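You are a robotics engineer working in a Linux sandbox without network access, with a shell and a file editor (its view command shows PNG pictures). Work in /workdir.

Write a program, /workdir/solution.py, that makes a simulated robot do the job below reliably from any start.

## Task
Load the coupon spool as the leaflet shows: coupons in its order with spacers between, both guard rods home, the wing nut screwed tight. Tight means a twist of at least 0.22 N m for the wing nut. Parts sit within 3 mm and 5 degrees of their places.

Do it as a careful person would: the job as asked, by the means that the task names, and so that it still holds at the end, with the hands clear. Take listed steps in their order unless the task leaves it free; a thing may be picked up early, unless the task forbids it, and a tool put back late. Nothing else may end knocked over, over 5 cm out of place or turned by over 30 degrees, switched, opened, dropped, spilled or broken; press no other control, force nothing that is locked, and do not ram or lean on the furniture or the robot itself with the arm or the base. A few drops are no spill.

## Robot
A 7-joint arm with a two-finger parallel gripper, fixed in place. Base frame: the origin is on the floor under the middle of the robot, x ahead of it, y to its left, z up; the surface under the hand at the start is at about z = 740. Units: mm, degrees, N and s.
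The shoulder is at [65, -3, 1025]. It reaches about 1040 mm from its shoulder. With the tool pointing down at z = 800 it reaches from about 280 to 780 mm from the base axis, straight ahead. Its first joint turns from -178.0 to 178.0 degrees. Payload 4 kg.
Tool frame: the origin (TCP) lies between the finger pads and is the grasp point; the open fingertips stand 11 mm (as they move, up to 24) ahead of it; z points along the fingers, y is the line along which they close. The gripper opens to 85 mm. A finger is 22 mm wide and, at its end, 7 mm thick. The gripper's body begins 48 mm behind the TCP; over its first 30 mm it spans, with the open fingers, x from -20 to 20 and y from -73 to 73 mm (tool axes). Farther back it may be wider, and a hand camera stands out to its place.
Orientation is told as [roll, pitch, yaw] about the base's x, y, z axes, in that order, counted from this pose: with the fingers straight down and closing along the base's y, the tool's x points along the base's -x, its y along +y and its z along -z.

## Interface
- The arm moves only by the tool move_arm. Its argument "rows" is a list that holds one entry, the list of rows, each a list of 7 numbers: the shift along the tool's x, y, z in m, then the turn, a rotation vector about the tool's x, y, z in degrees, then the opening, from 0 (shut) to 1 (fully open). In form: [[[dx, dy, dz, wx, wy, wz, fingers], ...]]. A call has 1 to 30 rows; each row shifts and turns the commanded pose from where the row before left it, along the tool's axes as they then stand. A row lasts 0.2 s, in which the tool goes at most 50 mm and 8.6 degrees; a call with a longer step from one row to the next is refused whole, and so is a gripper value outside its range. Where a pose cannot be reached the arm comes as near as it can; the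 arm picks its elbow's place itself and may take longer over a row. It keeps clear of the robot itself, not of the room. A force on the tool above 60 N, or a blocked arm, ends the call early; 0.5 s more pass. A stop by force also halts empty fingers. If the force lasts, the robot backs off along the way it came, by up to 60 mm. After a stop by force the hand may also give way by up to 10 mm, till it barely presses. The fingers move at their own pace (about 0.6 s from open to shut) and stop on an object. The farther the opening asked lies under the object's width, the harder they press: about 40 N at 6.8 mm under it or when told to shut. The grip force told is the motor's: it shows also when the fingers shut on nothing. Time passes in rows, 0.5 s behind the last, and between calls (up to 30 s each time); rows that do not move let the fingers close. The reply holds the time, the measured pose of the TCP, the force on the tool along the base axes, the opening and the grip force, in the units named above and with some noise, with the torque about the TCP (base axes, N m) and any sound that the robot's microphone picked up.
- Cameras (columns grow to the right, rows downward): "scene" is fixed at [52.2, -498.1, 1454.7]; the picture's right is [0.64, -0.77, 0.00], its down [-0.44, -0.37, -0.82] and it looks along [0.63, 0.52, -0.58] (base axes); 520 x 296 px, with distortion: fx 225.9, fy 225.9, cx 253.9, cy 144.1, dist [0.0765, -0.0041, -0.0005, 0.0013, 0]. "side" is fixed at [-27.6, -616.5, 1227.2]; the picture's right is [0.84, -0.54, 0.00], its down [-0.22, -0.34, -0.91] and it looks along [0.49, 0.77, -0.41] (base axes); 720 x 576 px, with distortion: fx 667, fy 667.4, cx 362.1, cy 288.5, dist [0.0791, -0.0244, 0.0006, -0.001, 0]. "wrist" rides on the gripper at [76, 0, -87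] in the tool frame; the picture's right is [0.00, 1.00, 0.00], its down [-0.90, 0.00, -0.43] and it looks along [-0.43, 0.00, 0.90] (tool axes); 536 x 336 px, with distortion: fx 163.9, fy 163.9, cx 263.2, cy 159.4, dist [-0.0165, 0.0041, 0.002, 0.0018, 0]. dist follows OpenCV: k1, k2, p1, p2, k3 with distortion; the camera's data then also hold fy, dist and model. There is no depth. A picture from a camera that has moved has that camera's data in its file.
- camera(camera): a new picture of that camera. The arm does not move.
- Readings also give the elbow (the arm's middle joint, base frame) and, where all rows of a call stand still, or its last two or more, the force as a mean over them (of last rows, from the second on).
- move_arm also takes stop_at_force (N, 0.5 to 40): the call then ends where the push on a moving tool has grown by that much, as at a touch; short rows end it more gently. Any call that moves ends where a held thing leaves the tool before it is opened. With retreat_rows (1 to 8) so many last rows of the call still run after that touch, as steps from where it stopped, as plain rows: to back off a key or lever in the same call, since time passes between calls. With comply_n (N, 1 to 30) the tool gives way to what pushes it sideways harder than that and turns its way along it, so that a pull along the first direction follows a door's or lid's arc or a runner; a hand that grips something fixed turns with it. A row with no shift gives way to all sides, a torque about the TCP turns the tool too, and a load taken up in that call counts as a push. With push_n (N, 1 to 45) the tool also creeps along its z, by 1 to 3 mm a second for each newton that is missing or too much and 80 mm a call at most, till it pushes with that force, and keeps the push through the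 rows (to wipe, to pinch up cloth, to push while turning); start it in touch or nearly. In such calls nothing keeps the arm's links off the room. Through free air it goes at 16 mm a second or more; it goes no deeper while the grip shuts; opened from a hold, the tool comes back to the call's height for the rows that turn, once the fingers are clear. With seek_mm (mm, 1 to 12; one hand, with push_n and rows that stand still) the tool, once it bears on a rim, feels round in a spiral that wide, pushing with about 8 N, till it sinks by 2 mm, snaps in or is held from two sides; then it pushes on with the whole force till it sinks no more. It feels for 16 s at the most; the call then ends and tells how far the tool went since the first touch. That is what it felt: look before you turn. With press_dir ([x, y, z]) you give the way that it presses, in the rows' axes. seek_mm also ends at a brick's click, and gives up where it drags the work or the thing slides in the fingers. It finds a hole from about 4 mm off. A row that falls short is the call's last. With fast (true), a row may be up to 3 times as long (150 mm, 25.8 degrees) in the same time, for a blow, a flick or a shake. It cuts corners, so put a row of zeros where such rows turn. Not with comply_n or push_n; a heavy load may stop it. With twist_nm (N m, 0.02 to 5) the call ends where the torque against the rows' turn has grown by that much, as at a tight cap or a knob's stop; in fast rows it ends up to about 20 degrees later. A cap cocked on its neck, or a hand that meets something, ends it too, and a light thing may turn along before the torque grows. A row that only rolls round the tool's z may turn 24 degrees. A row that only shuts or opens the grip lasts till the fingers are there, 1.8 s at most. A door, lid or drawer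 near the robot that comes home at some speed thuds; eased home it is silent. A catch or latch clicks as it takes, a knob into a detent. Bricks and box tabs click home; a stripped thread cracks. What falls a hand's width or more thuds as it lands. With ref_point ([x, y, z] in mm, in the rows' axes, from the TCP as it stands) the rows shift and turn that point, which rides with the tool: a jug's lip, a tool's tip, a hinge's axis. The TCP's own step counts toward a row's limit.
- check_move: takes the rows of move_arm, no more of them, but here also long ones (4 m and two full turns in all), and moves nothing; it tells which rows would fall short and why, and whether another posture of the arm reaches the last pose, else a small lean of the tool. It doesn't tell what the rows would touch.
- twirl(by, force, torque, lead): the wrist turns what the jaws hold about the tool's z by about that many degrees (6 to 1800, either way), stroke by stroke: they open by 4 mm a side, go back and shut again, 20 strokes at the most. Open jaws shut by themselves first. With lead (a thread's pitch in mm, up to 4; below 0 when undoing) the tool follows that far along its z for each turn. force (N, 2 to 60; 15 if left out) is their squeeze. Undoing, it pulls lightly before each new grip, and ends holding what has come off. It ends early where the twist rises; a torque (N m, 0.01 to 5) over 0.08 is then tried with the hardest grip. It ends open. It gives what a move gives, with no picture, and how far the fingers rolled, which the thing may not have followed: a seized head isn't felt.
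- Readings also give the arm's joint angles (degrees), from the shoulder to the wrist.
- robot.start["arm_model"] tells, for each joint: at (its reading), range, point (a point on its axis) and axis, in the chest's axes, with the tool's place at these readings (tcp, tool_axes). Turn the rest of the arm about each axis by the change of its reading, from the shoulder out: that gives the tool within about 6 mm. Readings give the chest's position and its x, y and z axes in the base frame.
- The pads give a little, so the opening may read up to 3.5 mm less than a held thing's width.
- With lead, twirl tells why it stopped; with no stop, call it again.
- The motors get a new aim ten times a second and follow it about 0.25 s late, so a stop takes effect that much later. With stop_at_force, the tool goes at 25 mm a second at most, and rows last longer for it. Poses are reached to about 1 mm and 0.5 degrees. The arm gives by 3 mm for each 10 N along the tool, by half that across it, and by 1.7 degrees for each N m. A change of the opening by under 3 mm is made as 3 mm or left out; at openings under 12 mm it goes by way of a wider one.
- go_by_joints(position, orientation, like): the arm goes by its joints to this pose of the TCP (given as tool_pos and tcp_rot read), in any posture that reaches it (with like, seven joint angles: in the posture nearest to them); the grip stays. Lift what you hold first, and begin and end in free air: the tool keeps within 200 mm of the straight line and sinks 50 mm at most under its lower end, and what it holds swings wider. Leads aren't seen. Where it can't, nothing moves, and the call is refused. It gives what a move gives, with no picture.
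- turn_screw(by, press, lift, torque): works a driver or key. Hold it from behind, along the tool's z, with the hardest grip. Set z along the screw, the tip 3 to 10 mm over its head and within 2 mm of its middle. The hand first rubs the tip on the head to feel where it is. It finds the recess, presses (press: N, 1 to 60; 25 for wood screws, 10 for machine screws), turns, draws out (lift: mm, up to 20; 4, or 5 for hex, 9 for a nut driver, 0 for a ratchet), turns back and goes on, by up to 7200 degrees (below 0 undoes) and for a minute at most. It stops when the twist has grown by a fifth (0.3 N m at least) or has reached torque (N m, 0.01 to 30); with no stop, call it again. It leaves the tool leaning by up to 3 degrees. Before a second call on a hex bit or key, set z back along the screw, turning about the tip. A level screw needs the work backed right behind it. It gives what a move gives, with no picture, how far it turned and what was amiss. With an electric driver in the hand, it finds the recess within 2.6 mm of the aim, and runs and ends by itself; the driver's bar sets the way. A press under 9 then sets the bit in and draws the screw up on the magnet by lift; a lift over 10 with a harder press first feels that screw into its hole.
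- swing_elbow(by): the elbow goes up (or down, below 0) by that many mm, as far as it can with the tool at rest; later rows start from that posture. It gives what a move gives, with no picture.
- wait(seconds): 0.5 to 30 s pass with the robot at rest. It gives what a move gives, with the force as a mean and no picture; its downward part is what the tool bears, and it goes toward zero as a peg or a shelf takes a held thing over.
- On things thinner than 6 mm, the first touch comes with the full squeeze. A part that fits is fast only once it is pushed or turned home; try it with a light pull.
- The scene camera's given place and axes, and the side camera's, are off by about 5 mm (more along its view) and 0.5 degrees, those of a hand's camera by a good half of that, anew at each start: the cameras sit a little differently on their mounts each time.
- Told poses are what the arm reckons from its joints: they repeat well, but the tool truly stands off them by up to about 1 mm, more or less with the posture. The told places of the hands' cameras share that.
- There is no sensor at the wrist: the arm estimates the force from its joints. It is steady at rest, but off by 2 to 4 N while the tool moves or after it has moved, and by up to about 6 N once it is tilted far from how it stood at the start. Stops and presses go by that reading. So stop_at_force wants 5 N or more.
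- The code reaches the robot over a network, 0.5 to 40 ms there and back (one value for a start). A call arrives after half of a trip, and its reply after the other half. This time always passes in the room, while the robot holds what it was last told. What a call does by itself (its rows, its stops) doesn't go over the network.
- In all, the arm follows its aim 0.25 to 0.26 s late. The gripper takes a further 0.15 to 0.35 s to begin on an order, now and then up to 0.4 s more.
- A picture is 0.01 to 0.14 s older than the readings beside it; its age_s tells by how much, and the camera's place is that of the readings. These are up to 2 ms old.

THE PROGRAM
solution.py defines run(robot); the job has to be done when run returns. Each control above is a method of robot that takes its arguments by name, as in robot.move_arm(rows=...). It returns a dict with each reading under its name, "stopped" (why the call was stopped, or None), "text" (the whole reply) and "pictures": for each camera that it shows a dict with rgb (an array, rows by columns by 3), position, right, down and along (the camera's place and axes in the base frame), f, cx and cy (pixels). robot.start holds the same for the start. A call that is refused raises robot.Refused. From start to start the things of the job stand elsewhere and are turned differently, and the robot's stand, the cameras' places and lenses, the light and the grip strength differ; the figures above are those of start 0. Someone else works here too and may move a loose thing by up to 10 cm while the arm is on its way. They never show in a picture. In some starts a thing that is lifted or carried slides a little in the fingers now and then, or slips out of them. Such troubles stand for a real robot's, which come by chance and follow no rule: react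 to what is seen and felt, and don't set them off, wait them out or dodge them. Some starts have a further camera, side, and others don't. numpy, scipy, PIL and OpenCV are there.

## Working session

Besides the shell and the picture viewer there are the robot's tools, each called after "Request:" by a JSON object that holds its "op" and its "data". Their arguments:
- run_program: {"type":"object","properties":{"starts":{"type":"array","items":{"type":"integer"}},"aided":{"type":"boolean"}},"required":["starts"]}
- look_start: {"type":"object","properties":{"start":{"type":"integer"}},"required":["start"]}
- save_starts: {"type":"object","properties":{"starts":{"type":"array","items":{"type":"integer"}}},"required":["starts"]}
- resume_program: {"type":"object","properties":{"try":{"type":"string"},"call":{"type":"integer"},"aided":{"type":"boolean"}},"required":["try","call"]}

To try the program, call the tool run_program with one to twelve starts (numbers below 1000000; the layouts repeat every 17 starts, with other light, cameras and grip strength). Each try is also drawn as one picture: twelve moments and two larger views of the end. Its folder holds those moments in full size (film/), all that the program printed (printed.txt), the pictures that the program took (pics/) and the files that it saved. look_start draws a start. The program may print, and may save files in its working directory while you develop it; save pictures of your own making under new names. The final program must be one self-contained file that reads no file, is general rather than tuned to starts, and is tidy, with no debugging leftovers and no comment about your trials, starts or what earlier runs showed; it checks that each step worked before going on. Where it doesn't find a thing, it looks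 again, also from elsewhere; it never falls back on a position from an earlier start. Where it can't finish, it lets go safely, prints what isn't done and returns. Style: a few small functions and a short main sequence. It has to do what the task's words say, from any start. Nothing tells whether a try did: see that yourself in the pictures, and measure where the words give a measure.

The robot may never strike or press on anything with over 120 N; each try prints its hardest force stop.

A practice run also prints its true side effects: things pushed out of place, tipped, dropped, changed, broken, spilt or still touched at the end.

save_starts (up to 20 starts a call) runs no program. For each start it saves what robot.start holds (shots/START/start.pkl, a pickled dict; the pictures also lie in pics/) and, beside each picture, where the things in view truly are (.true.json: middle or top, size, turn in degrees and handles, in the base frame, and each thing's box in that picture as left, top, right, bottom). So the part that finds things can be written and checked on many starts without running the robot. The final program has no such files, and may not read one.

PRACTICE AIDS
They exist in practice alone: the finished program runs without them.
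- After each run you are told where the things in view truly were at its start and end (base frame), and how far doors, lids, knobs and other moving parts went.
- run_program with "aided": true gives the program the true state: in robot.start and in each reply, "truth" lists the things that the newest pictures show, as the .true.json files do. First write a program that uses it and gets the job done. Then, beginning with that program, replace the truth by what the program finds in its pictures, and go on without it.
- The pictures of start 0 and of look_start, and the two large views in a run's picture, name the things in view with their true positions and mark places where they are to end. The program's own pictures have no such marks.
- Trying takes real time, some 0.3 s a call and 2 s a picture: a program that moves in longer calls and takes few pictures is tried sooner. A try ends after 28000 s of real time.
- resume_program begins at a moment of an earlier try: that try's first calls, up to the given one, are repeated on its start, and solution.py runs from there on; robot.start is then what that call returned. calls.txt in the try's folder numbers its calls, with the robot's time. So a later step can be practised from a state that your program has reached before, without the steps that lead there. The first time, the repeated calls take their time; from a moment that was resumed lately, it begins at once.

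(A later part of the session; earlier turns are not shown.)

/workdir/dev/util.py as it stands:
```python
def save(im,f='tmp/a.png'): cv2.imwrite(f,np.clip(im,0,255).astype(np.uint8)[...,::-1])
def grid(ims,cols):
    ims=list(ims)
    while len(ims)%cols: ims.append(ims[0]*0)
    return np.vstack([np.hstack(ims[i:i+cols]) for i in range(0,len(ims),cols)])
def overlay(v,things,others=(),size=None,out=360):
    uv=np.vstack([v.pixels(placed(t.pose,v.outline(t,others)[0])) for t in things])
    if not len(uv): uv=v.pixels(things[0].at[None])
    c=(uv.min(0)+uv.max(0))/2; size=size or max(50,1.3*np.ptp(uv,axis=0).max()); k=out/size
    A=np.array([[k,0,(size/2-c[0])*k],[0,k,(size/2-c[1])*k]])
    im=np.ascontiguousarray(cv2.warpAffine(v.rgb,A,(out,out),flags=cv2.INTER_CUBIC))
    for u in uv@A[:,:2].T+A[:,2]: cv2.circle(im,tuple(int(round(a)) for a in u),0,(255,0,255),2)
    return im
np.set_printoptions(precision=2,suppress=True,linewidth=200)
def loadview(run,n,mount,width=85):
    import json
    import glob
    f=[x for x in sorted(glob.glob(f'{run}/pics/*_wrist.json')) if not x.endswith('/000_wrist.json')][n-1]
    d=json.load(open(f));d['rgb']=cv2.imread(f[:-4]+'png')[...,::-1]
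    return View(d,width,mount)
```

```bash
cd /workdir && sed -n 412,520p src/f_steps.py; cat src/e_plan.py
```

```text
def stroke(cell, nut, bar):
    """Turns the gripped nut as far as the wrist goes, or till the bar lags. True once it is tight.

    It is also tight when it takes the whole spool round with it, which needs more twist still.
    """
    arm, facing, lag = cell.arm, bearing(cell.base.pose[:3, 0]), min(bar_lead(cell) - 1, -1.3)
    for _ in range(int((to_polar(arm.aim)[3] + 110) / 15)):
        arm.follow(line(arm.aim, arm.aim @ pose(turn=15 * UP)))
        gap = (cell.fitted[nut] - cell.fitted[bar])[2, 3] - bar.kind.thick
        cell.fitted[nut] = cell.fitted[nut] @ pose(-min(gap, PITCH * 15 / 360) * UP, -15 * UP)
        if gap < 1.6 or arm.reading["wrist_torque"][2] > TIGHT / 2:
            twist = arm.twist()
            if twist > TIGHT:
                return True
            measure_spool(cell, [cell.look()], 4, 20)
            if wrap(facing - bearing(cell.base.pose[:3, 0])) > (3 if twist > TIGHT / 2 else 8):
                return True
            if bar_lead(cell) < lag:
                break
    return False


def tighten(cell, *_):
    """Screws the nut down by its hub, half a turn at a time, and with feeling once it nears the bar."""
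    arm, nut, bar = cell.arm, cell.named("nut")[0], cell.named("bar")[0]
    travel(cell, in_reach(above(cell.base.at, CLEAR + 15)))
    descend(cell, measure_nut(cell, nut))
    for _ in range(30):
        tool = measure_nut(cell, nut)
        if not -1 < bar_lead(cell) < BAR_LEAD + 2:
            turn_bar(cell, BAR_LEAD)
            descend(cell, tool)
            tool = measure_nut(cell, nut)
        halfway = arm.aim @ pose(turn=(to_polar(arm.aim)[3] - to_polar(tool)[3]) / 2 * UP)
        arm.move(line(arm.aim, halfway)[:-1] + line(halfway, tool))
        arm.set_opening(10)
        tight = arm.width < 24 and stroke(cell, nut, bar)
        arm.set_opening(54)
        if tight:
            return arm.slide(raised(arm.aim, 30), 15)
    raise Trouble("the nut does not come tight")


def check_rods(cell, *_):
    """Looks once more that both rods are home: the top bar can drag them out of the base as it turns."""
    measure_spool(cell, [cell.look()], 4, 20)
    cell.fitted = {thing: place for thing, place in cell.fitted.items() if thing.name != "rod"}
    if not all(fell_into_place(cell, "rod") for _ in range(2)):
        raise Trouble("a rod is not home")


# ---------------------------------------------------------------- the job

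def take_stock(cell, what, trouble):
    """Notes a trouble, and whether the hand still holds its part."""
    print(f"Trouble with the {what}: {trouble}")
    cell.failed.append(cell.arm.aim)
    if cell.held and cell.arm.width < cell.grip.hold.width - 4:
        cell.held = None
    if not cell.held and cell.arm.width < 30:
        cell.arm.set_opening(30)


def persist(cell, step, name):
    """Does a step; after any trouble it looks over the bench and tries again."""
    for attempt in range(10):
        try:
            if attempt or cell.clutter is None:
                survey(cell, attempt)
            return step(cell, name, attempt > 0)
        except (Trouble, cell.arm.robot.Refused) as trouble:
            take_stock(cell, name, trouble)
    raise Trouble(f"the {name} could not be done")


def withdraw(cell):
    """Puts back what the hand may still hold, and takes the hand clear."""
    for _ in range(3):
        try:
            if cell.held:
                put_back(cell)
            return cell.arm.slide(overhead(cell, cell.arm.aim, 60))
        except (Trouble, cell.arm.robot.Refused) as trouble:
            take_stock(cell, "way out", trouble)


def run(robot):
    cell = Cell(robot)
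    jobs = [(fit_part, name) for name in STEPS] + [(tighten, "tightening"), (check_rods, "rod check")]
    try:
        while jobs:
            persist(cell, *jobs[0])
            del jobs[0]
        print("The spool is loaded and its nut is tight.")
    except Trouble as trouble:
        print(f"Not done: {', '.join(name for _, name in jobs)}; {trouble}.")
    withdraw(cell)

# ---------------------------------------------------------------- planning

# A hold taken in one way and at one lean, with so much spare opening and the hand shifted aside along the pads.
Grip = namedtuple("Grip", "hold way lean spare aside", defaults=(0, 16, 0))
DETOUR = 400        # the cost of a grip after which the part must be laid down and taken again


class Cell:
    """The arm, and what is known about the things around it."""

    def __init__(self, robot):
        self.arm, self.mount = Arm(robot), np.zeros(6)
        self.loose = []         # on the bench, the spool base among them
        self.fitted = {}        # on the spool, each with its pose on the base
        self.held = None        # in the hand, with its pose in the tool's axes
        self.grip = None        # how it is held
        self.origin = None      # where it was picked up
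        self.clutter = None     # map cells that hold what is no part of the job
        self.free = []          # spots of bare bench
        self.failed = []        # poses of the tool at which something went wrong

    @property
    def things(self):
        return self.loose + list(self.fitted)

    @property
    def base(self):
        return self.named("base")[0]

    def named(self, *names):
        return [t for t in self.things if t.name in names]

    def look(self):
        picture = self.arm.robot.camera(camera="wrist")["pictures"]["wrist"]
        return View(picture, self.arm.width, self.mount, self.held)


def clearance(tool, opening, things):
    """The least room between the hand at this pose and the things or the bench."""
    hand = hand_solids(int(opening))
    gaps = [gap_between(hand, tool, t) for t in things if norm((t.at - tool[:3, 3])[:2]) < 420]
    return min(gaps + [points_of(hand[2:3] + hand[5:], tool)[:, 2].min() - BENCH])


def crowding(tools, opening, things, least=1.5):
    """A cost for the hand coming close to things at these poses."""
    room = np.inf
    for tool in tools:
        room = min(room, clearance(tool, opening, things))
        if room <= least:
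            return np.inf
    return 3 * max(0, 12 - room)


def strain(cell, tool, rise):
    """A cost for how awkward the pose is for the arm, which must also reach rise above it."""
    _, _, _, spin, _, lean, _ = to_polar(tool)
    if lean < -42 or not reachable(tool) or not reachable(raised(tool, rise)):
        return np.inf
    failures = sum(norm((tool - failed)[:2, 3]) < 60 and norm(numbers(inv(failed) @ tool)[3:]) < 20
                   for failed in cell.failed)
    swivel = max(0, abs(wrist_joints(tool)[0]) - 70)
    return max(lean, -1.3 * lean) + lean ** 2 / 70 + abs(spin) / 20 + swivel / 2 + 20 * failures


def cheapest(options, rough, extra):
    """The least sum of two costs, and its option. extra is worked out only where it can matter."""
    least, best = np.inf, None
    for cost, option in sorted(((rough(option), option) for option in options), key=lambda pair: pair[0]):
        if cost < least:
            cost += extra(option)
        if cost < least:
            least, best = cost, option
    return least, best


def seat(cell, name):
    """Where the next part of this name belongs on the base, and from how far above that it goes on."""
    if name == "rod":
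        foot = np.array([ROD_HOLE * (-1) ** sum(t.name == "rod" for t in cell.fitted), 0, PLATE])
        mouth = placed(cell.fitted[cell.named("bar")[0]], (foot[0], 0, KINDS["bar"].thick))
        return pose(mouth, np.degrees(np.cross(UP, mouth - foot) / norm(mouth - foot))), SHAFT
    level = NUT_START if name == "nut" else COLLAR + sum(t.kind.thick for t in cell.fitted)
    return pose(level * UP), POST - level


def place_pose(cell, load, turn, depth):
    """The tool's pose that has the load, turned about its axis, this deep on the post or in the bar."""
    place, entry = seat(cell, load.name)
    return cell.base.pose @ place @ pose((entry - depth) * UP, turn * UP) @ inv(load.pose)


def plan_place(cell, load, grip):
    """The cost of the easiest way to put the load on, and the turn that it then has."""
    depth = SHAFT - 14 if load.name == "rod" else 11
    return cheapest(ALONG if load.name == "bar" else ANY_WAY,
                    lambda turn: strain(cell, place_pose(cell, load, turn, depth), depth + 25),
                    lambda turn: crowding([place_pose(cell, load, turn, depth)], grip.hold.width + 10,
                                          cell.named("base", "holder", "leaflet") + list(cell.fitted)[-3:]))


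def righting_cost(load):
    """A cost for how far from upright the hand can stand the load; it settles by itself from there."""
    cosine = (hand_pose((0, 0, 0), 0, RIGHTING) @ load.pose)[2, 2]
    tilt = np.degrees(np.arccos(np.clip(abs(cosine) if load.name == "spacer" else cosine, -1, 1)))
    return tilt ** 2 / 10 if tilt < 42 and load.name in ("spacer", "nut") else np.inf


def plan_set_down(cell):
    """The tool's pose that stands the held part up on a free spot, or else lays it ready for a better grip."""
    def tools_for(option):
        tool = pose((*option[:2], 0), option[2] * UP) @ leaning
        part = Thing(load.name, tool @ load.pose)
        turn, lean = (180, 56) if load.name == "rod" else (0, -32)
        return [tool] + [hand_pose(part.middle + 10 * UP, bearing(part.pose[:3, 2]) + turn, lean)] * (not stands)

    def extra(option):
        tools = tools_for(option)
        room = min(gap_between(load.kind.solids, tools[0] @ load.pose, t) for t in cell.things)
        return np.inf if room < 20 else max(0, 70 - room) + crowding(
            [raised(tool, height) for tool in tools for height in (0, 60)], cell.grip.hold.width + 12, cell.things)

    load, stands = cell.held, righting_cost(cell.held) < np.inf
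    leans = [RIGHTING] if stands else sorted(range(-32, 57, 8), key=abs)
    leaning = min((hand_pose((0, 0, 0), 0, lean) for lean in leans),
                  key=lambda tool: round(abs((tool @ load.pose)[2, 2] - (not load.kind.lying)), 1))
    leaning = raised(leaning, BENCH + 2 - lowest_point(cell, leaning))
    spots = sorted(cell.free, key=lambda spot: norm(spot - cell.base.at[:2]))[:60]
    _, best = cheapest([(*spot, heading) for spot in spots for heading in ANY_WAY],
                       lambda option: sum(strain(cell, tool, CLEAR) for tool in tools_for(option)), extra)
    if not best:
        raise Trouble(f"there is no room to set the {load.name} down")
    return tools_for(best)[0]


def closing_line(thing, grip):
    return (thing.pose @ grip.hold.frame @ pose(turn=grip.way * UP))[:3, 0]


def grip_pose(cell, thing, grip):
    """The tool's pose for this grip, with the fingertips clear of what the thing rests on."""
    middle, sin = (thing.pose @ grip.hold.frame)[:3, 3], np.sin(np.radians(grip.lean))
    on_another = thing.name in LEAFLET_ORDER and thing.level and is_perched(thing, cell.loose)
    depth = min(1.8 if on_another else grip.hold.depth, middle[2] - floor_under(middle, cell.loose) - 1.2)
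    aside = 11 * sin * abs(sin) + grip.aside    # a lean brings the thing towards the pads' lower corner
    ahead = (depth - 11 * abs(sin) + aside * sin) / np.sqrt(1 - sin ** 2)
    tool = hand_pose(middle, bearing(closing_line(thing, grip)) + 90, grip.lean)
    return tool @ pose((aside, 0, ahead - fingertips(grip.hold.width)))


def way_down(tool):
    return [raised(tool, height) for height in (3, 16, 32, 65, 100)]


def sidestep(cell, thing):
    """The shortest free shift that brings a thing out from under the parts on the spool."""
    roof = footprints([t for t in cell.fitted if t.at[2] > thing.middle[2]], 5)
    others = [t for t in cell.things if t is not thing]
    for far, way in product(range(0, 150, 7), ANY_WAY):
        shift = placed(pose(turn=way * UP), (far, 0, min(far, 4)))
        steps = [Thing(thing.name, pose(share * shift) @ thing.pose) for share in np.linspace(1, 0, far // 7 + 2)[:-1]]
        if not (roof & footprints(steps[:1], 0)).any() and not (far and any(clashes(t, others) for t in steps)):
            return pose(shift)
    raise Trouble(f"the {thing.name} is caught under the spool")


def held_as(thing, tool):
    return Thing(thing.name, inv(tool) @ thing.pose)


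def hold_cost(load, grip, slant):
    """A cost for an unsure grip. Of a coupon's thin rim the pads must get enough, and squarely."""
    coupon = load.name in LEAFLET_ORDER
    lack = max(0, 1.2 + load.middle[2] - fingertips(grip.hold.width)) * coupon
    if slant > (10 if coupon else 31) or lack > 1.7:
        return np.inf
    return slant + 15 * lack + 2 * (16 - grip.spare) + 4 * abs(grip.aside)


def regrip_cost(thing, load, grip):
    """A cost for how the load lies in the hand; DETOUR if it must be laid down and taken again.

    A rod goes on if it is held by its head, with the shaft ahead and where the camera sees it.
    """
    if load.name == "rod":
        slope = np.degrees(np.arctan2(-load.pose[0, 2], -load.pose[2, 2]))
        return abs(slope) if grip.hold is load.kind.holds[0] and -19 < slope < 41 else DETOUR
    return 0 if thing.upright else min(righting_cost(load), DETOUR)


def goes_on(thing, load, grip):
    """Whether the thing can go on the spool without being set down first."""
    return (thing.upright or thing.name == "rod") and regrip_cost(thing, load, grip) < DETOUR


def plan_grip(cell, thing):
    """The easiest grip by which the thing can be picked up, and if possible put on as it is then held."""
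    def rough(grip):
        slant, tool = np.degrees(abs(closing_line(thing, grip)[2])), grip_pose(cell, thing, grip)
        load, rank = held_as(thing, tool), [hold is grip.hold for hold in thing.kind.holds].index(True)
        return (hold_cost(load, grip, slant) + 20 * np.log2(1 + rank) + strain(cell, tool, LIFT)
                + regrip_cost(thing, load, grip))

    def extra(grip):
        tool, opening = grip_pose(cell, thing, grip), grip.hold.width + grip.spare
        load, top = held_as(thing, tool), in_reach(raised(shift @ tool, CLEAR))
        cost = crowding(way_down(tool), opening, others)
        if cost == np.inf or not reachable(top):
            return np.inf
        way_out = line(raised(shift @ tool, LIFT), top, 60)[:-1]
        if min(gap_between(thing.kind.solids, p @ load.pose, t) for p in way_out for t in others) < 5:
            return np.inf
        cost += crowding([raised(shift @ tool, 3)] + way_out, opening, others) + norm((top - tool)[:2, 3]) / 3
        return cost + (min(plan_place(cell, load, grip)[0], DETOUR) if goes_on(thing, load, grip) else 0)

    shift, others = sidestep(cell, thing), [t for t in cell.things if t is not thing]
    for spares, asides in (([16], [0]), ([16, 7], [0, -5, 5])):
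        _, grip = cheapest([Grip(hold, *choice) for hold in thing.kind.holds
                            for choice in product(hold.ways, range(-40, 65, 8), spares, asides)], rough, extra)
        if grip:
            return grip
    raise Trouble(f"there is no way to grip the {thing.name}")


def lowest_point(cell, tool):
    """How low the hand and its load hang at this pose."""
    points = [points_of(hand_solids(int(cell.arm.opening)), tool)]
    points += [points_of(cell.held.kind.solids, tool @ cell.held.pose)] if cell.held else []
    return np.vstack(points)[:, 2].min()


def overhead(cell, tool, extra=0):
    """The pose above this one at which hand and load pass over post and rods."""
    return in_reach(raised(tool, max(0, BENCH + CLEAR + extra - lowest_point(cell, tool))))


def travel(cell, target):
    """Goes up, across and down to target, higher where the leaflet is in the way."""
    arm = cell.arm
    arc = [arm.aim] + arm.arc(overhead(cell, arm.aim), overhead(cell, target))
    for extra in (0, 50, 100):
        across = [overhead(cell, tool, extra) for tool in arc]
        if all(clearance(tool, arm.opening, cell.named("leaflet")) > 15 for tool in across[1:-2]):
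            break
    marks = [arm.aim] + across + [target]
    arm.move([tool for a, b in zip(marks, marks[1:]) for tool in line(a, b, 45)[:-1]] + [target])
```

```bash
cd /workdir && cat dev/hook_log.py | head -120; ls runs | tail -15; ls runs/048_start186; grep -n "" runs/048_start186/log.txt | tail -90 | cut -c1-260
```

```text
import pickle,time,os,traceback
exec(open('/workdir/dev/util.py').read())
_TILES=[];_N=[0];_CALLS=[0];_LOG=open('log.txt','w');_QUIET=[0];_PICS=[];_TRUTH=[None];_CELL=[None]
def log(*a): print(f'[{_CALLS[0]}]',*a,file=_LOG,flush=True)
_print=print
def print(*a,**k):
    if 'file' not in k: log('PRINT',*a)
    _print(*a,**k)
def _err(thing):
    if not _TRUTH[0]: return ''
    c=[t for t in _TRUTH[0] if (t['name'].split()[0] if t['name'].endswith('coupon') else t['name'].split()[-1])==thing.name]
    if not c: return 'no truth'
    pts=np.vstack([s.points for s in thing.kind.solids]); mid=placed(thing.pose,(pts.min(0)+pts.max(0))/2)
    t=min(c,key=lambda t:norm(np.array(t['centre'])-mid))
    return f"err {mid-t['centre']} true tilt {t['tilt']} yaw {t['yaw']}"
_quality=quality
def quality(thing,views,others):
    q=_quality(thing,views,others)
    if not _QUIET[0]:
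        im=overlay(views[-1],[thing],others,out=240); cv2.putText(im,f'{_CALLS[0]} {thing.name} {q:.2f}',(3,14),0,.45,(255,255,0),1); _TILES.append(im)
        log(f'  q {thing.name} {q:.2f} at',thing.at,'tilt %.1f yaw %.1f'%(np.degrees(np.arccos(thing.pose[2,2].clip(-1,1))),bearing(thing.pose[:3,0])),_err(thing),'HELD' if thing in views[-1].load else '')
    return q
_find_things=find_things
def find_things(views,masks,names,known=()):
    _QUIET[0]+=1
    try: F=_find_things(views,masks,names,known)
    finally: _QUIET[0]-=1
    log('found',' '.join(f'{t.name}{t.at.round().astype(int).tolist()}{"" if t.upright else "L"}' for t in F),'MISSING' if len(F)<len(names) else '')
    return F
def _traced(name):
    f=globals()[name]
    def g(cell,*a):
        _CELL[0]=cell
        if name in('fit_part','tighten','check_rods'): save_state(cell,f'{_CALLS[0]}')
        log('>',name,*[getattr(x,'name',x) for x in a if not isinstance(x,(list,np.ndarray,View))])
        r=f(cell,*a)
        if r is not None and not isinstance(r,np.ndarray): log('<',name,(r.hold.width,r.hold.frame[:3,3],*r[1:]) if isinstance(r,Grip) else r)
        return r
    globals()[name]=g
for _n in 'check_rods level_bar straighten_rod nudge survey pick rearrange turn_bar put_back line_up lower confirm fit_part tighten stroke plan_grip let_go'.split():
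    if _n in globals(): _traced(_n)
class Counted:
    def __init__(s,r): s._r=r; s.start=r.start
    def __getattr__(s,k):
        f=getattr(s._r,k)
        if k=='Refused': return f
        def g(**a):
            r=f(**a); _CALLS[0]+=1
            if k=='camera':
                _TRUTH[0]=r.get('truth'); c=_CELL[0]
                p=r['pictures']['wrist']
                _PICS.append(dict(call=_CALLS[0],pic={**p,'rgb':cv2.imencode('.png',p['rgb'])[1]},width=c and c.arm.width,truth=_TRUTH[0],held=c and c.held and (c.held.name,c.held.pose.copy()),things=c and [(t.name,t.pose.copy()) for t in c.things],mount=c and c.mount.copy()))
            elif k=='wait': log('    wait T',r['wrist_torque'],'F',r['wrist_force'])
            elif k!='check_move':
                if k=='swing_elbow' and 0: return r
                log('    mv',len(a['rows'][0]) if 'rows' in a else k,{x:y for x,y in a.items() if x!='rows'} or '',r['tool_pos'],r['tcp_rot'],'F',r['wrist_force'],'T',r['wrist_torque'][2],'w',r['width'],r['grip_force'],'j',np.round(r['joint angles']).astype(int).tolist(),'t',r['time'],('STOP '+r['stopped']) if r['stopped'] else '')
                if 'sound' in r['text'] or 'hear' in r['text']: log('  TEXT',[l for l in r['text'].split('\n') if 'sound' in l or 'hear' in l])
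            return r
        return g
def save_state(cell,tag):
    a=cell.arm; T=lambda t:(t.name,t.pose)
    pickle.dump(dict(mount=cell.mount,aim=a.aim,opening=a.opening,calls=_CALLS[0],loose=[T(t) for t in cell.loose],fitted=[(t.name,p) for t,p in cell.fitted.items()],held=cell.held and T(cell.held),grip=cell.held and ([h is cell.grip.hold for h in cell.held.kind.holds].index(True),*cell.grip[1:]),origin=cell.origin,free=cell.free,clutter=None if cell.clutter is None else np.packbits(cell.clutter),reading={k:v for k,v in a.reading.items() if k not in('pictures','truth')}),open(f'state_{tag}.pkl','wb'))
def load_state(robot,f):
    d=pickle.load(open(f,'rb')); robot.start={**d['reading'],**robot.start}; cell=Cell(robot); a=cell.arm
    cell.mount[:]=d['mount'];a.aim=d['aim'];a.opening=d['opening'];_CALLS[0]=d['calls']
    cell.loose=[Thing(n,p) for n,p in d['loose']];cell.fitted={Thing(n,p):p for n,p in d['fitted']};follow_base(cell)
    cell.held=d['held'] and Thing(*d['held']); cell.grip=d['grip'] and Grip(cell.held.kind.holds[d['grip'][0]],*d['grip'][1:]); cell.origin=d['origin']; cell.free=d.get('free',[])
    cell.clutter=None if d['clutter'] is None else np.unpackbits(d['clutter'])[:MAP_CELLS[...,0].size].reshape(MAP_CELLS.shape[:2])>0
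    return cell
def verdict(robot):
    T=robot.camera(camera='wrist').get('truth')
    if not T: return
    B=[t for t in T if t['name']=='spool base']
    if not B: return log('VERDICT no base')
    b=B[0]; F=inv(pose((*b['centre'][:2],0),b['yaw']*UP)); on=[]
    for t in T:
        p=placed(F,t['centre'])
        if t is not b and norm(p[:2])<75 and p[2]>760: on.append((p[2],t['name'].split()[0][:3] if 'coupon' in t['name'] else t['name'].split()[-1][:3],p,t))
    out=[]
    for z,n,p,t in sorted(on,key=lambda o:(o[1]=='rod',o[0])):
        off=norm(p[:2]-(np.sign(p[0])*60*(n=='rod'),0))
        out.append(f'{n}{z:.0f}'+(f'/{off:.1f}' if off>1.7 or n=='rod' else '')+(f't{t["tilt"]}' if t['tilt']>1 else '')+(f'y{wrap(t["yaw"]-b["yaw"],180):.0f}' if n=='bar' else ''))
    log('VERDICT',' '.join(out),'base',b['centre'],b['yaw'])
_run=run
def run(robot):
    try: robot=Counted(robot); _run(robot); verdict(robot)
    except Exception: log(traceback.format_exc()); raise
    finally:
        for i in range(0,len(_TILES),40): cv2.imwrite(f'tiles{i//40}.jpg',np.clip(grid(_TILES[i:i+40],8),0,255).astype(np.uint8)[...,::-1])
        pickle.dump(_PICS,open('pics.pkl','wb'))
047_start185
047_start186
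047_start187
047_start188
047_start189
048_start180
048_start181
048_start182
048_start183
048_start184
048_start185
048_start186
048_start187
048_start188
048_start189
calls.txt
film
film.png
log.txt
pics
pics.pkl
printed.txt
solution.py
state_102.pkl
state_140.pkl
state_201.pkl
state_249.pkl
state_292.pkl
state_316.pkl
state_335.pkl
state_354.pkl
state_373.pkl
state_392.pkl
state_411.pkl
state_430.pkl
state_449.pkl
state_469.pkl
state_488.pkl
state_507.pkl
state_526.pkl
state_545.pkl
state_564.pkl
state_58.pkl
state_868.pkl
tiles0.jpg
tiles1.jpg
tiles2.jpg
tiles3.jpg
tiles4.jpg
tiles5.jpg
tiles6.jpg
tiles7.jpg
tiles8.jpg
1138:[821]   q base 0.71 at [484.18 467.33 739.98] tilt 0.0 yaw -69.2 err [0.19 0.32 6.73] true tilt 0 yaw -69.0 
1139:[821]   q nut 0.67 at [483.75 467.09 875.48] tilt 0.0 yaw -36.6 err [-0.25  0.09 -1.22] true tilt 0 yaw -36.0 
1140:[821] > turn_bar 2.5
1141:[822]     mv 23  [504.3, 409.9, 920.8] [0.0, 0.1, -70.9] F [-1.0, -0.4, 1.7] T -0.08 w 54.4 0.1 j [39, 46, -8, 60, 6, 74, 63] t 1374.3 
1142:[823]     mv 8 {'stop_at_force': 7} [504.5, 410.1, 890.5] [0.0, 0.1, -70.9] F [-0.1, -0.2, 0.8] T -0.08 w 54.4 0.1 j [39, 48, -8, 63, 6, 70, 63] t 1376.4 
1143:[824]     mv 11  [517.4, 416.5, 890.0] [-0.2, -0.2, -66.7] F [-3.8, -1.9, 1.7] T -0.12 w 54.8 1.3 j [38, 50, -9, 58, 7, 72, 67] t 1379.2 
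1144:[825]     mv 4  [511.4, 411.1, 890.5] [0.3, -0.3, -66.9] F [1.6, -1.4, 0.4] T -0.08 w 54.8 1.3 j [38, 49, -9, 61, 7, 70, 66] t 1380.5 
1145:[826]     mv 9  [482.9, 468.0, 932.8] [0.0, -0.1, -36.6] F [-2.4, -1.4, 1.2] T 0.05 w 54.4 0.0 j [42, 51, -16, 50, 12, 81, 89] t 1382.8 
1146:[827]     mv 7 {'stop_at_force': 7} [482.9, 467.4, 902.4] [-0.1, -0.1, -36.6] F [-1.0, 0.2, 2.1] T 0.24 w 54.4 0.1 j [42, 52, -16, 53, 13, 76, 89] t 1384.7 
1147:[828]   q bar 0.79 at [483.68 468.21 865.48] tilt 0.0 yaw -56.5 err [-0.32  1.2  -0.51] true tilt 0 yaw -57.0 
1148:[828]   q base 0.87 at [484.9  468.02 739.98] tilt 0.0 yaw -69.3 err [0.91 1.01 6.73] true tilt 0 yaw -69.0 
1149:[828]   q nut 0.59 at [484.89 467.85 875.48] tilt 0.0 yaw -37.9 err [ 0.9   0.84 -1.22] true tilt 0 yaw -36.0 
1150:[829]     mv 3  [484.3, 467.7, 902.8] [0.0, -0.1, -37.9] F [-0.8, -0.7, 2.1] T 0.21 w 54.4 0.0 j [42, 52, -15, 53, 12, 76, 88] t 1386.3 
1151:[830]     mv 1  [483.7, 468.1, 902.4] [-0.1, -0.1, -37.9] F [-1.1, -1.6, 2.9] T 0.06 w 17.6 37.5 j [42, 52, -15, 53, 12, 76, 88] t 1387.8 
1152:[830] > stroke nut bar
1153:[831]     mv 3  [483.9, 468.2, 902.4] [-0.2, 0.0, -52.5] F [-0.9, -2.1, 0.2] T 0.18 w 17.6 37.7 j [43, 52, -12, 53, 10, 76, 74] t 1389.0 
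1154:[832]     wait T [0.23, 0.02, 0.09] F [-1.0, -2.4, 1.0]
1155:[833]   q bar 0.79 at [484.06 467.99 865.48] tilt 0.0 yaw -56.9 err [0.06 0.99 0.49] true tilt 0 yaw -57.0 
1156:[833]   q base 0.85 at [485.01 468.07 739.98] tilt 0.0 yaw -69.0 err [1.02 1.06 6.73] true tilt 0 yaw -69.0 
1157:[834]     mv 3  [484.0, 468.3, 902.3] [-0.3, 0.1, -67.8] F [0.3, -1.8, 0.3] T -0.08 w 18.0 38.4 j [44, 52, -9, 53, 7, 76, 61] t 1392.1 
1158:[835]     wait T [0.25, 0.06, -0.12] F [0.0, -2.5, 1.2]
1159:[836]   q bar 0.85 at [483.99 468.   865.48] tilt 0.0 yaw -56.8 err [-0.01  0.99  0.49] true tilt 0 yaw -57.0 
1160:[836]   q base 0.80 at [484.13 467.69 739.98] tilt 0.0 yaw -69.3 err [0.13 0.68 6.73] true tilt 0 yaw -69.0 
1161:[837]     mv 3  [484.0, 468.4, 902.8] [0.0, 0.0, -83.0] F [-1.0, -1.5, 0.1] T -0.24 w 17.6 38.9 j [45, 51, -6, 53, 5, 76, 47] t 1394.4 
1162:[838]     wait T [0.26, 0.02, -0.29] F [-1.1, -1.3, 0.3]
1163:[839]   q bar 0.72 at [484.2  468.   865.48] tilt 0.0 yaw -56.6 err [0.2  1.   0.49] true tilt 0 yaw -57.0 
1164:[839]   q base 0.91 at [484.27 467.67 739.98] tilt 0.0 yaw -69.3 err [0.27 0.67 6.73] true tilt 0 yaw -69.0 
1165:[840]     mv 3  [484.2, 468.4, 902.9] [-0.1, 0.0, -97.7] F [-2.1, -0.4, 1.3] T -0.08 w 18.0 39.0 j [46, 51, -3, 53, 2, 76, 33] t 1396.8 
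1166:[841]     wait T [-0.03, -0.22, -0.14] F [-2.3, -0.5, 1.9]
1167:[842]   q bar 0.76 at [484.1  467.67 865.48] tilt 0.0 yaw -56.9 err [0.1  0.67 0.49] true tilt 0 yaw -57.0 
1168:[842]   q base 0.87 at [484.41 467.63 739.98] tilt 0.0 yaw -69.3 err [0.42 0.63 6.73] true tilt 0 yaw -69.0 
1169:[843]     mv 3  [484.3, 468.2, 902.9] [0.0, 0.0, -112.4] F [-1.4, -1.3, -0.5] T 0.25 w 18.0 38.5 j [48, 51, 0, 53, 0, 76, 20] t 1399.2 
1170:[844]     wait T [-0.04, -0.23, 0.19] F [-1.2, -0.7, -0.8]
1171:[845]   q bar 0.78 at [484.02 467.57 865.48] tilt 0.0 yaw -57.1 err [0.02 0.57 0.49] true tilt 0 yaw -57.0 
1172:[845]   q base 0.87 at [484.23 467.66 739.98] tilt 0.0 yaw -69.3 err [0.24 0.66 6.73] true tilt 0 yaw -69.0 
1173:[846]     mv 3  [484.3, 468.1, 902.9] [0.1, 0.0, -127.2] F [0.5, -1.3, -0.1] T 0.22 w 18.0 38.9 j [49, 51, 3, 53, -2, 76, 6] t 1401.6 
1174:[847]     wait T [0.25, -0.17, 0.15] F [0.4, -1.5, 0.3]
1175:[848]   q bar 0.75 at [484.26 467.23 865.48] tilt 0.0 yaw -57.4 err [0.26 0.23 0.49] true tilt 0 yaw -57.0 
1176:[848]   q base 0.89 at [484.37 467.64 739.98] tilt 0.0 yaw -69.2 err [0.38 0.63 6.73] true tilt 0 yaw -69.0 
1177:[849]     mv 3  [484.4, 468.1, 902.8] [0.1, 0.1, -142.2] F [2.1, -0.5, 0.2] T 0.28 w 18.0 38.5 j [51, 51, 8, 54, -6, 76, -7] t 1404.1 
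1178:[850]     wait T [0.11, -0.29, 0.17] F [1.7, -1.0, 0.9]
1179:[851]   q bar 0.65 at [483.83 467.25 865.48] tilt 0.0 yaw -57.6 err [-0.17  0.25  0.49] true tilt 0 yaw -58.0 
1180:[851]   q bar 0.65 at [483.82 467.26 865.48] tilt 0.0 yaw -57.6 err [-0.18  0.26  0.49] true tilt 0 yaw -58.0 
1181:[851]   q base 0.88 at [484.12 467.62 739.98] tilt 0.0 yaw -69.3 err [0.13 0.62 6.73] true tilt 0 yaw -69.0 
1182:[852]     mv 3  [484.4, 468.0, 902.8] [0.1, 0.0, -157.3] F [2.4, -0.8, -0.7] T 0.22 w 18.0 38.5 j [52, 51, 11, 54, -8, 76, -20] t 1407.1 
1183:[853]     wait T [0.09, -0.32, 0.09] F [1.9, -0.9, -0.7]
1184:[854]   q bar 0.67 at [483.89 467.19 865.48] tilt 0.0 yaw -57.8 err [-0.11  0.19  0.49] true tilt 0 yaw -58.0 
1185:[854]   q bar 0.66 at [483.9  467.18 865.48] tilt 0.0 yaw -57.8 err [-0.1   0.18  0.49] true tilt 0 yaw -58.0 
1186:[854]   q base 0.83 at [484.11 467.87 739.98] tilt 0.0 yaw -69.3 err [0.11 0.86 6.73] true tilt 0 yaw -69.0 
1187:[855]     mv 3  [484.4, 467.9, 902.7] [0.2, 0.0, -172.0] F [2.4, 0.3, 0.3] T 0.41 w 18.0 38.9 j [53, 51, 14, 54, -11, 76, -34] t 1410.2 
1188:[856]     wait T [0.2, -0.14, 0.26] F [2.4, 0.5, 0.5]
1189:[857]   q bar 0.63 at [483.8  467.27 865.48] tilt 0.0 yaw -58.3 err [-0.2   0.27  0.49] true tilt 0 yaw -58.0 
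1190:[857]   q bar 0.63 at [483.8  467.28 865.48] tilt 0.0 yaw -58.3 err [-0.2   0.28  0.49] true tilt 0 yaw -58.0 
1191:[857]   q base 0.84 at [484.08 467.62 739.98] tilt 0.0 yaw -69.4 err [0.08 0.61 6.73] true tilt 0 yaw -69.0 
1192:[858]     mv 3  [484.2, 467.8, 902.6] [0.2, 0.1, 173.0] F [2.4, -0.6, 0.7] T 0.38 w 18.0 38.8 j [54, 51, 17, 54, -13, 77, -48] t 1413.2 
1193:[859]     wait T [0.21, -0.03, 0.24] F [2.1, -0.6, 0.9]
1194:[860]   q bar 0.72 at [483.67 466.77 865.47] tilt 0.0 yaw -58.8 err [-0.33 -0.23  0.48] true tilt 0 yaw -59.0 
1195:[860]   q base 0.81 at [483.87 467.58 739.98] tilt 0.0 yaw -69.5 err [-0.13  0.58  6.73] true tilt 0 yaw -70.0 
1196:[861]     mv 3  [484.2, 467.7, 902.5] [0.1, 0.0, 158.2] F [-0.7, -3.0, 0.5] T 0.59 w 18.0 39.0 j [56, 52, 20, 54, -16, 77, -61] t 1415.7 
1197:[862]     wait T [-0.06, -0.2, 0.4] F [-0.9, -3.4, 0.6]
1198:[863]   q bar 0.73 at [483.74 466.87 865.47] tilt 0.0 yaw -59.5 err [-0.25 -0.13  0.48] true tilt 0 yaw -59.0 
1199:[863]   q base 0.76 at [483.86 467.31 739.98] tilt 0.0 yaw -69.5 err [-0.13  0.31  6.73] true tilt 0 yaw -70.0 
1200:[864]     mv 3  [482.7, 470.3, 902.3] [0.1, -0.3, 143.2] F [-2.9, 3.3, 0.4] T 0.6 w 18.0 39.6 j [57, 52, 22, 54, -18, 78, -75] t 1418.1 
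1201:[865]     wait T [0.26, -0.31, 0.6] F [-2.7, 3.8, -1.0]
1202:[866]   q bar 0.75 at [482.15 469.85 865.47] tilt 0.0 yaw -70.8 err [ 0.15 -0.15  0.48] true tilt 0 yaw -71.0 
1203:[866]   q base 0.83 at [482.35 470.27 739.98] tilt 0.0 yaw -81.1 err [-0.65  0.26  6.73] true tilt 0 yaw -81.0 
1204:[866] < stroke True
1205:[867]     mv 1  [483.8, 468.5, 902.5] [0.1, -0.3, 142.2] F [-0.1, -1.1, 2.7] T -0.08 w 54.0 0.0 j [57, 52, 23, 54, -18, 78, -76] t 1421.2 
1206:[868]     mv 4  [483.9, 468.2, 933.1] [0.1, -0.3, 142.2] F [-2.2, -1.6, -0.3] T -0.34 w 54.0 0.0 j [56, 51, 23, 50, -18, 82, -76] t 1422.5 
1207:[868] > check_rods rod check False
1208:[869]   q bar 0.62 at [482.13 469.82 865.47] tilt 0.0 yaw -71.0 err [ 0.13 -0.18  0.48] true tilt 0 yaw -71.0 
1209:[869]   q bar 0.62 at [482.13 469.82 865.48] tilt 0.0 yaw -71.0 err [ 0.13 -0.18  0.49] true tilt 0 yaw -71.0 
1210:[869]   q base 0.83 at [482.15 470.52 739.98] tilt 0.0 yaw -81.1 err [-0.85  0.51  6.73] true tilt 0 yaw -81.0 
1211:[869] > confirm rod 0.42
1212:[870]     mv 15  [500.5, 413.0, 940.3] [-0.2, 0.1, -136.9] F [-0.9, -1.0, 1.9] T 0.01 w 84.8 0.1 j [46, 45, 6, 59, -5, 77, 3] t 1427.2 
1213:[871]   q bar 0.67 at [482.56 469.92 865.47] tilt 0.0 yaw -70.7 err [ 0.56 -0.08  0.48] true tilt 0 yaw -71.0 
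1214:[871]   q bar 0.67 at [482.59 469.92 865.48] tilt 0.0 yaw -70.7 err [ 0.59 -0.08  0.49] true tilt 0 yaw -71.0 
1215:[871]   q base 0.81 at [482.41 470.44 739.98] tilt 0.0 yaw -81.3 err [-0.58  0.43  6.73] true tilt 0 yaw -81.0 
1216:[871]   q rod 0.96 at [501.94 412.61 875.46] tilt 5.3 yaw -77.6 err [-1.15 -0.74 -1.29] true tilt 5 yaw -156.0 
1217:[871] < confirm True
1218:[871] > confirm rod 0.42
1219:[872]     mv 8  [462.0, 526.7, 940.0] [0.0, -0.2, -127.5] F [-1.5, -1.3, 2.1] T 0.15 w 84.8 0.0 j [54, 56, 4, 36, -4, 88, 1] t 1430.4 
1220:[873]   q bar 0.69 at [482.63 470.43 865.47] tilt 0.0 yaw -70.6 err [0.63 0.43 0.48] true tilt 0 yaw -71.0 
1221:[873]   q bar 0.69 at [482.64 470.43 865.48] tilt 0.0 yaw -70.6 err [0.64 0.43 0.49] true tilt 0 yaw -71.0 
1222:[873]   q base 0.91 at [482.95 470.23 739.98] tilt 0.0 yaw -81.1 err [-0.04  0.22  6.73] true tilt 0 yaw -81.0 
1223:[873]   q rod 0.91 at [462.43 525.99 875.48] tilt 5.4 yaw -83.2 err [ 0.69 -1.02 -1.27] true tilt 5 yaw 179.0 
1224:[873] < confirm True
1225:[873] PRINT The spool is loaded and its nut is tight.
1226:[874]     mv 3  [459.0, 522.2, 995.7] [0.0, -0.2, -127.5] F [-0.6, -0.2, 1.9] T -0.03 w 84.8 0.0 j [54, 55, 4, 27, -4, 98, 1] t 1432.7 
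1227:[875] VERDICT cop773 spa783 sca792 spa801 bra811 spa820 coa830 spa839 alu849 spa858 bar870y10 nut887 rod820/5.8t5 rod820/6.7t5 base [483.0, 470.0, 817.0] -81.0
```

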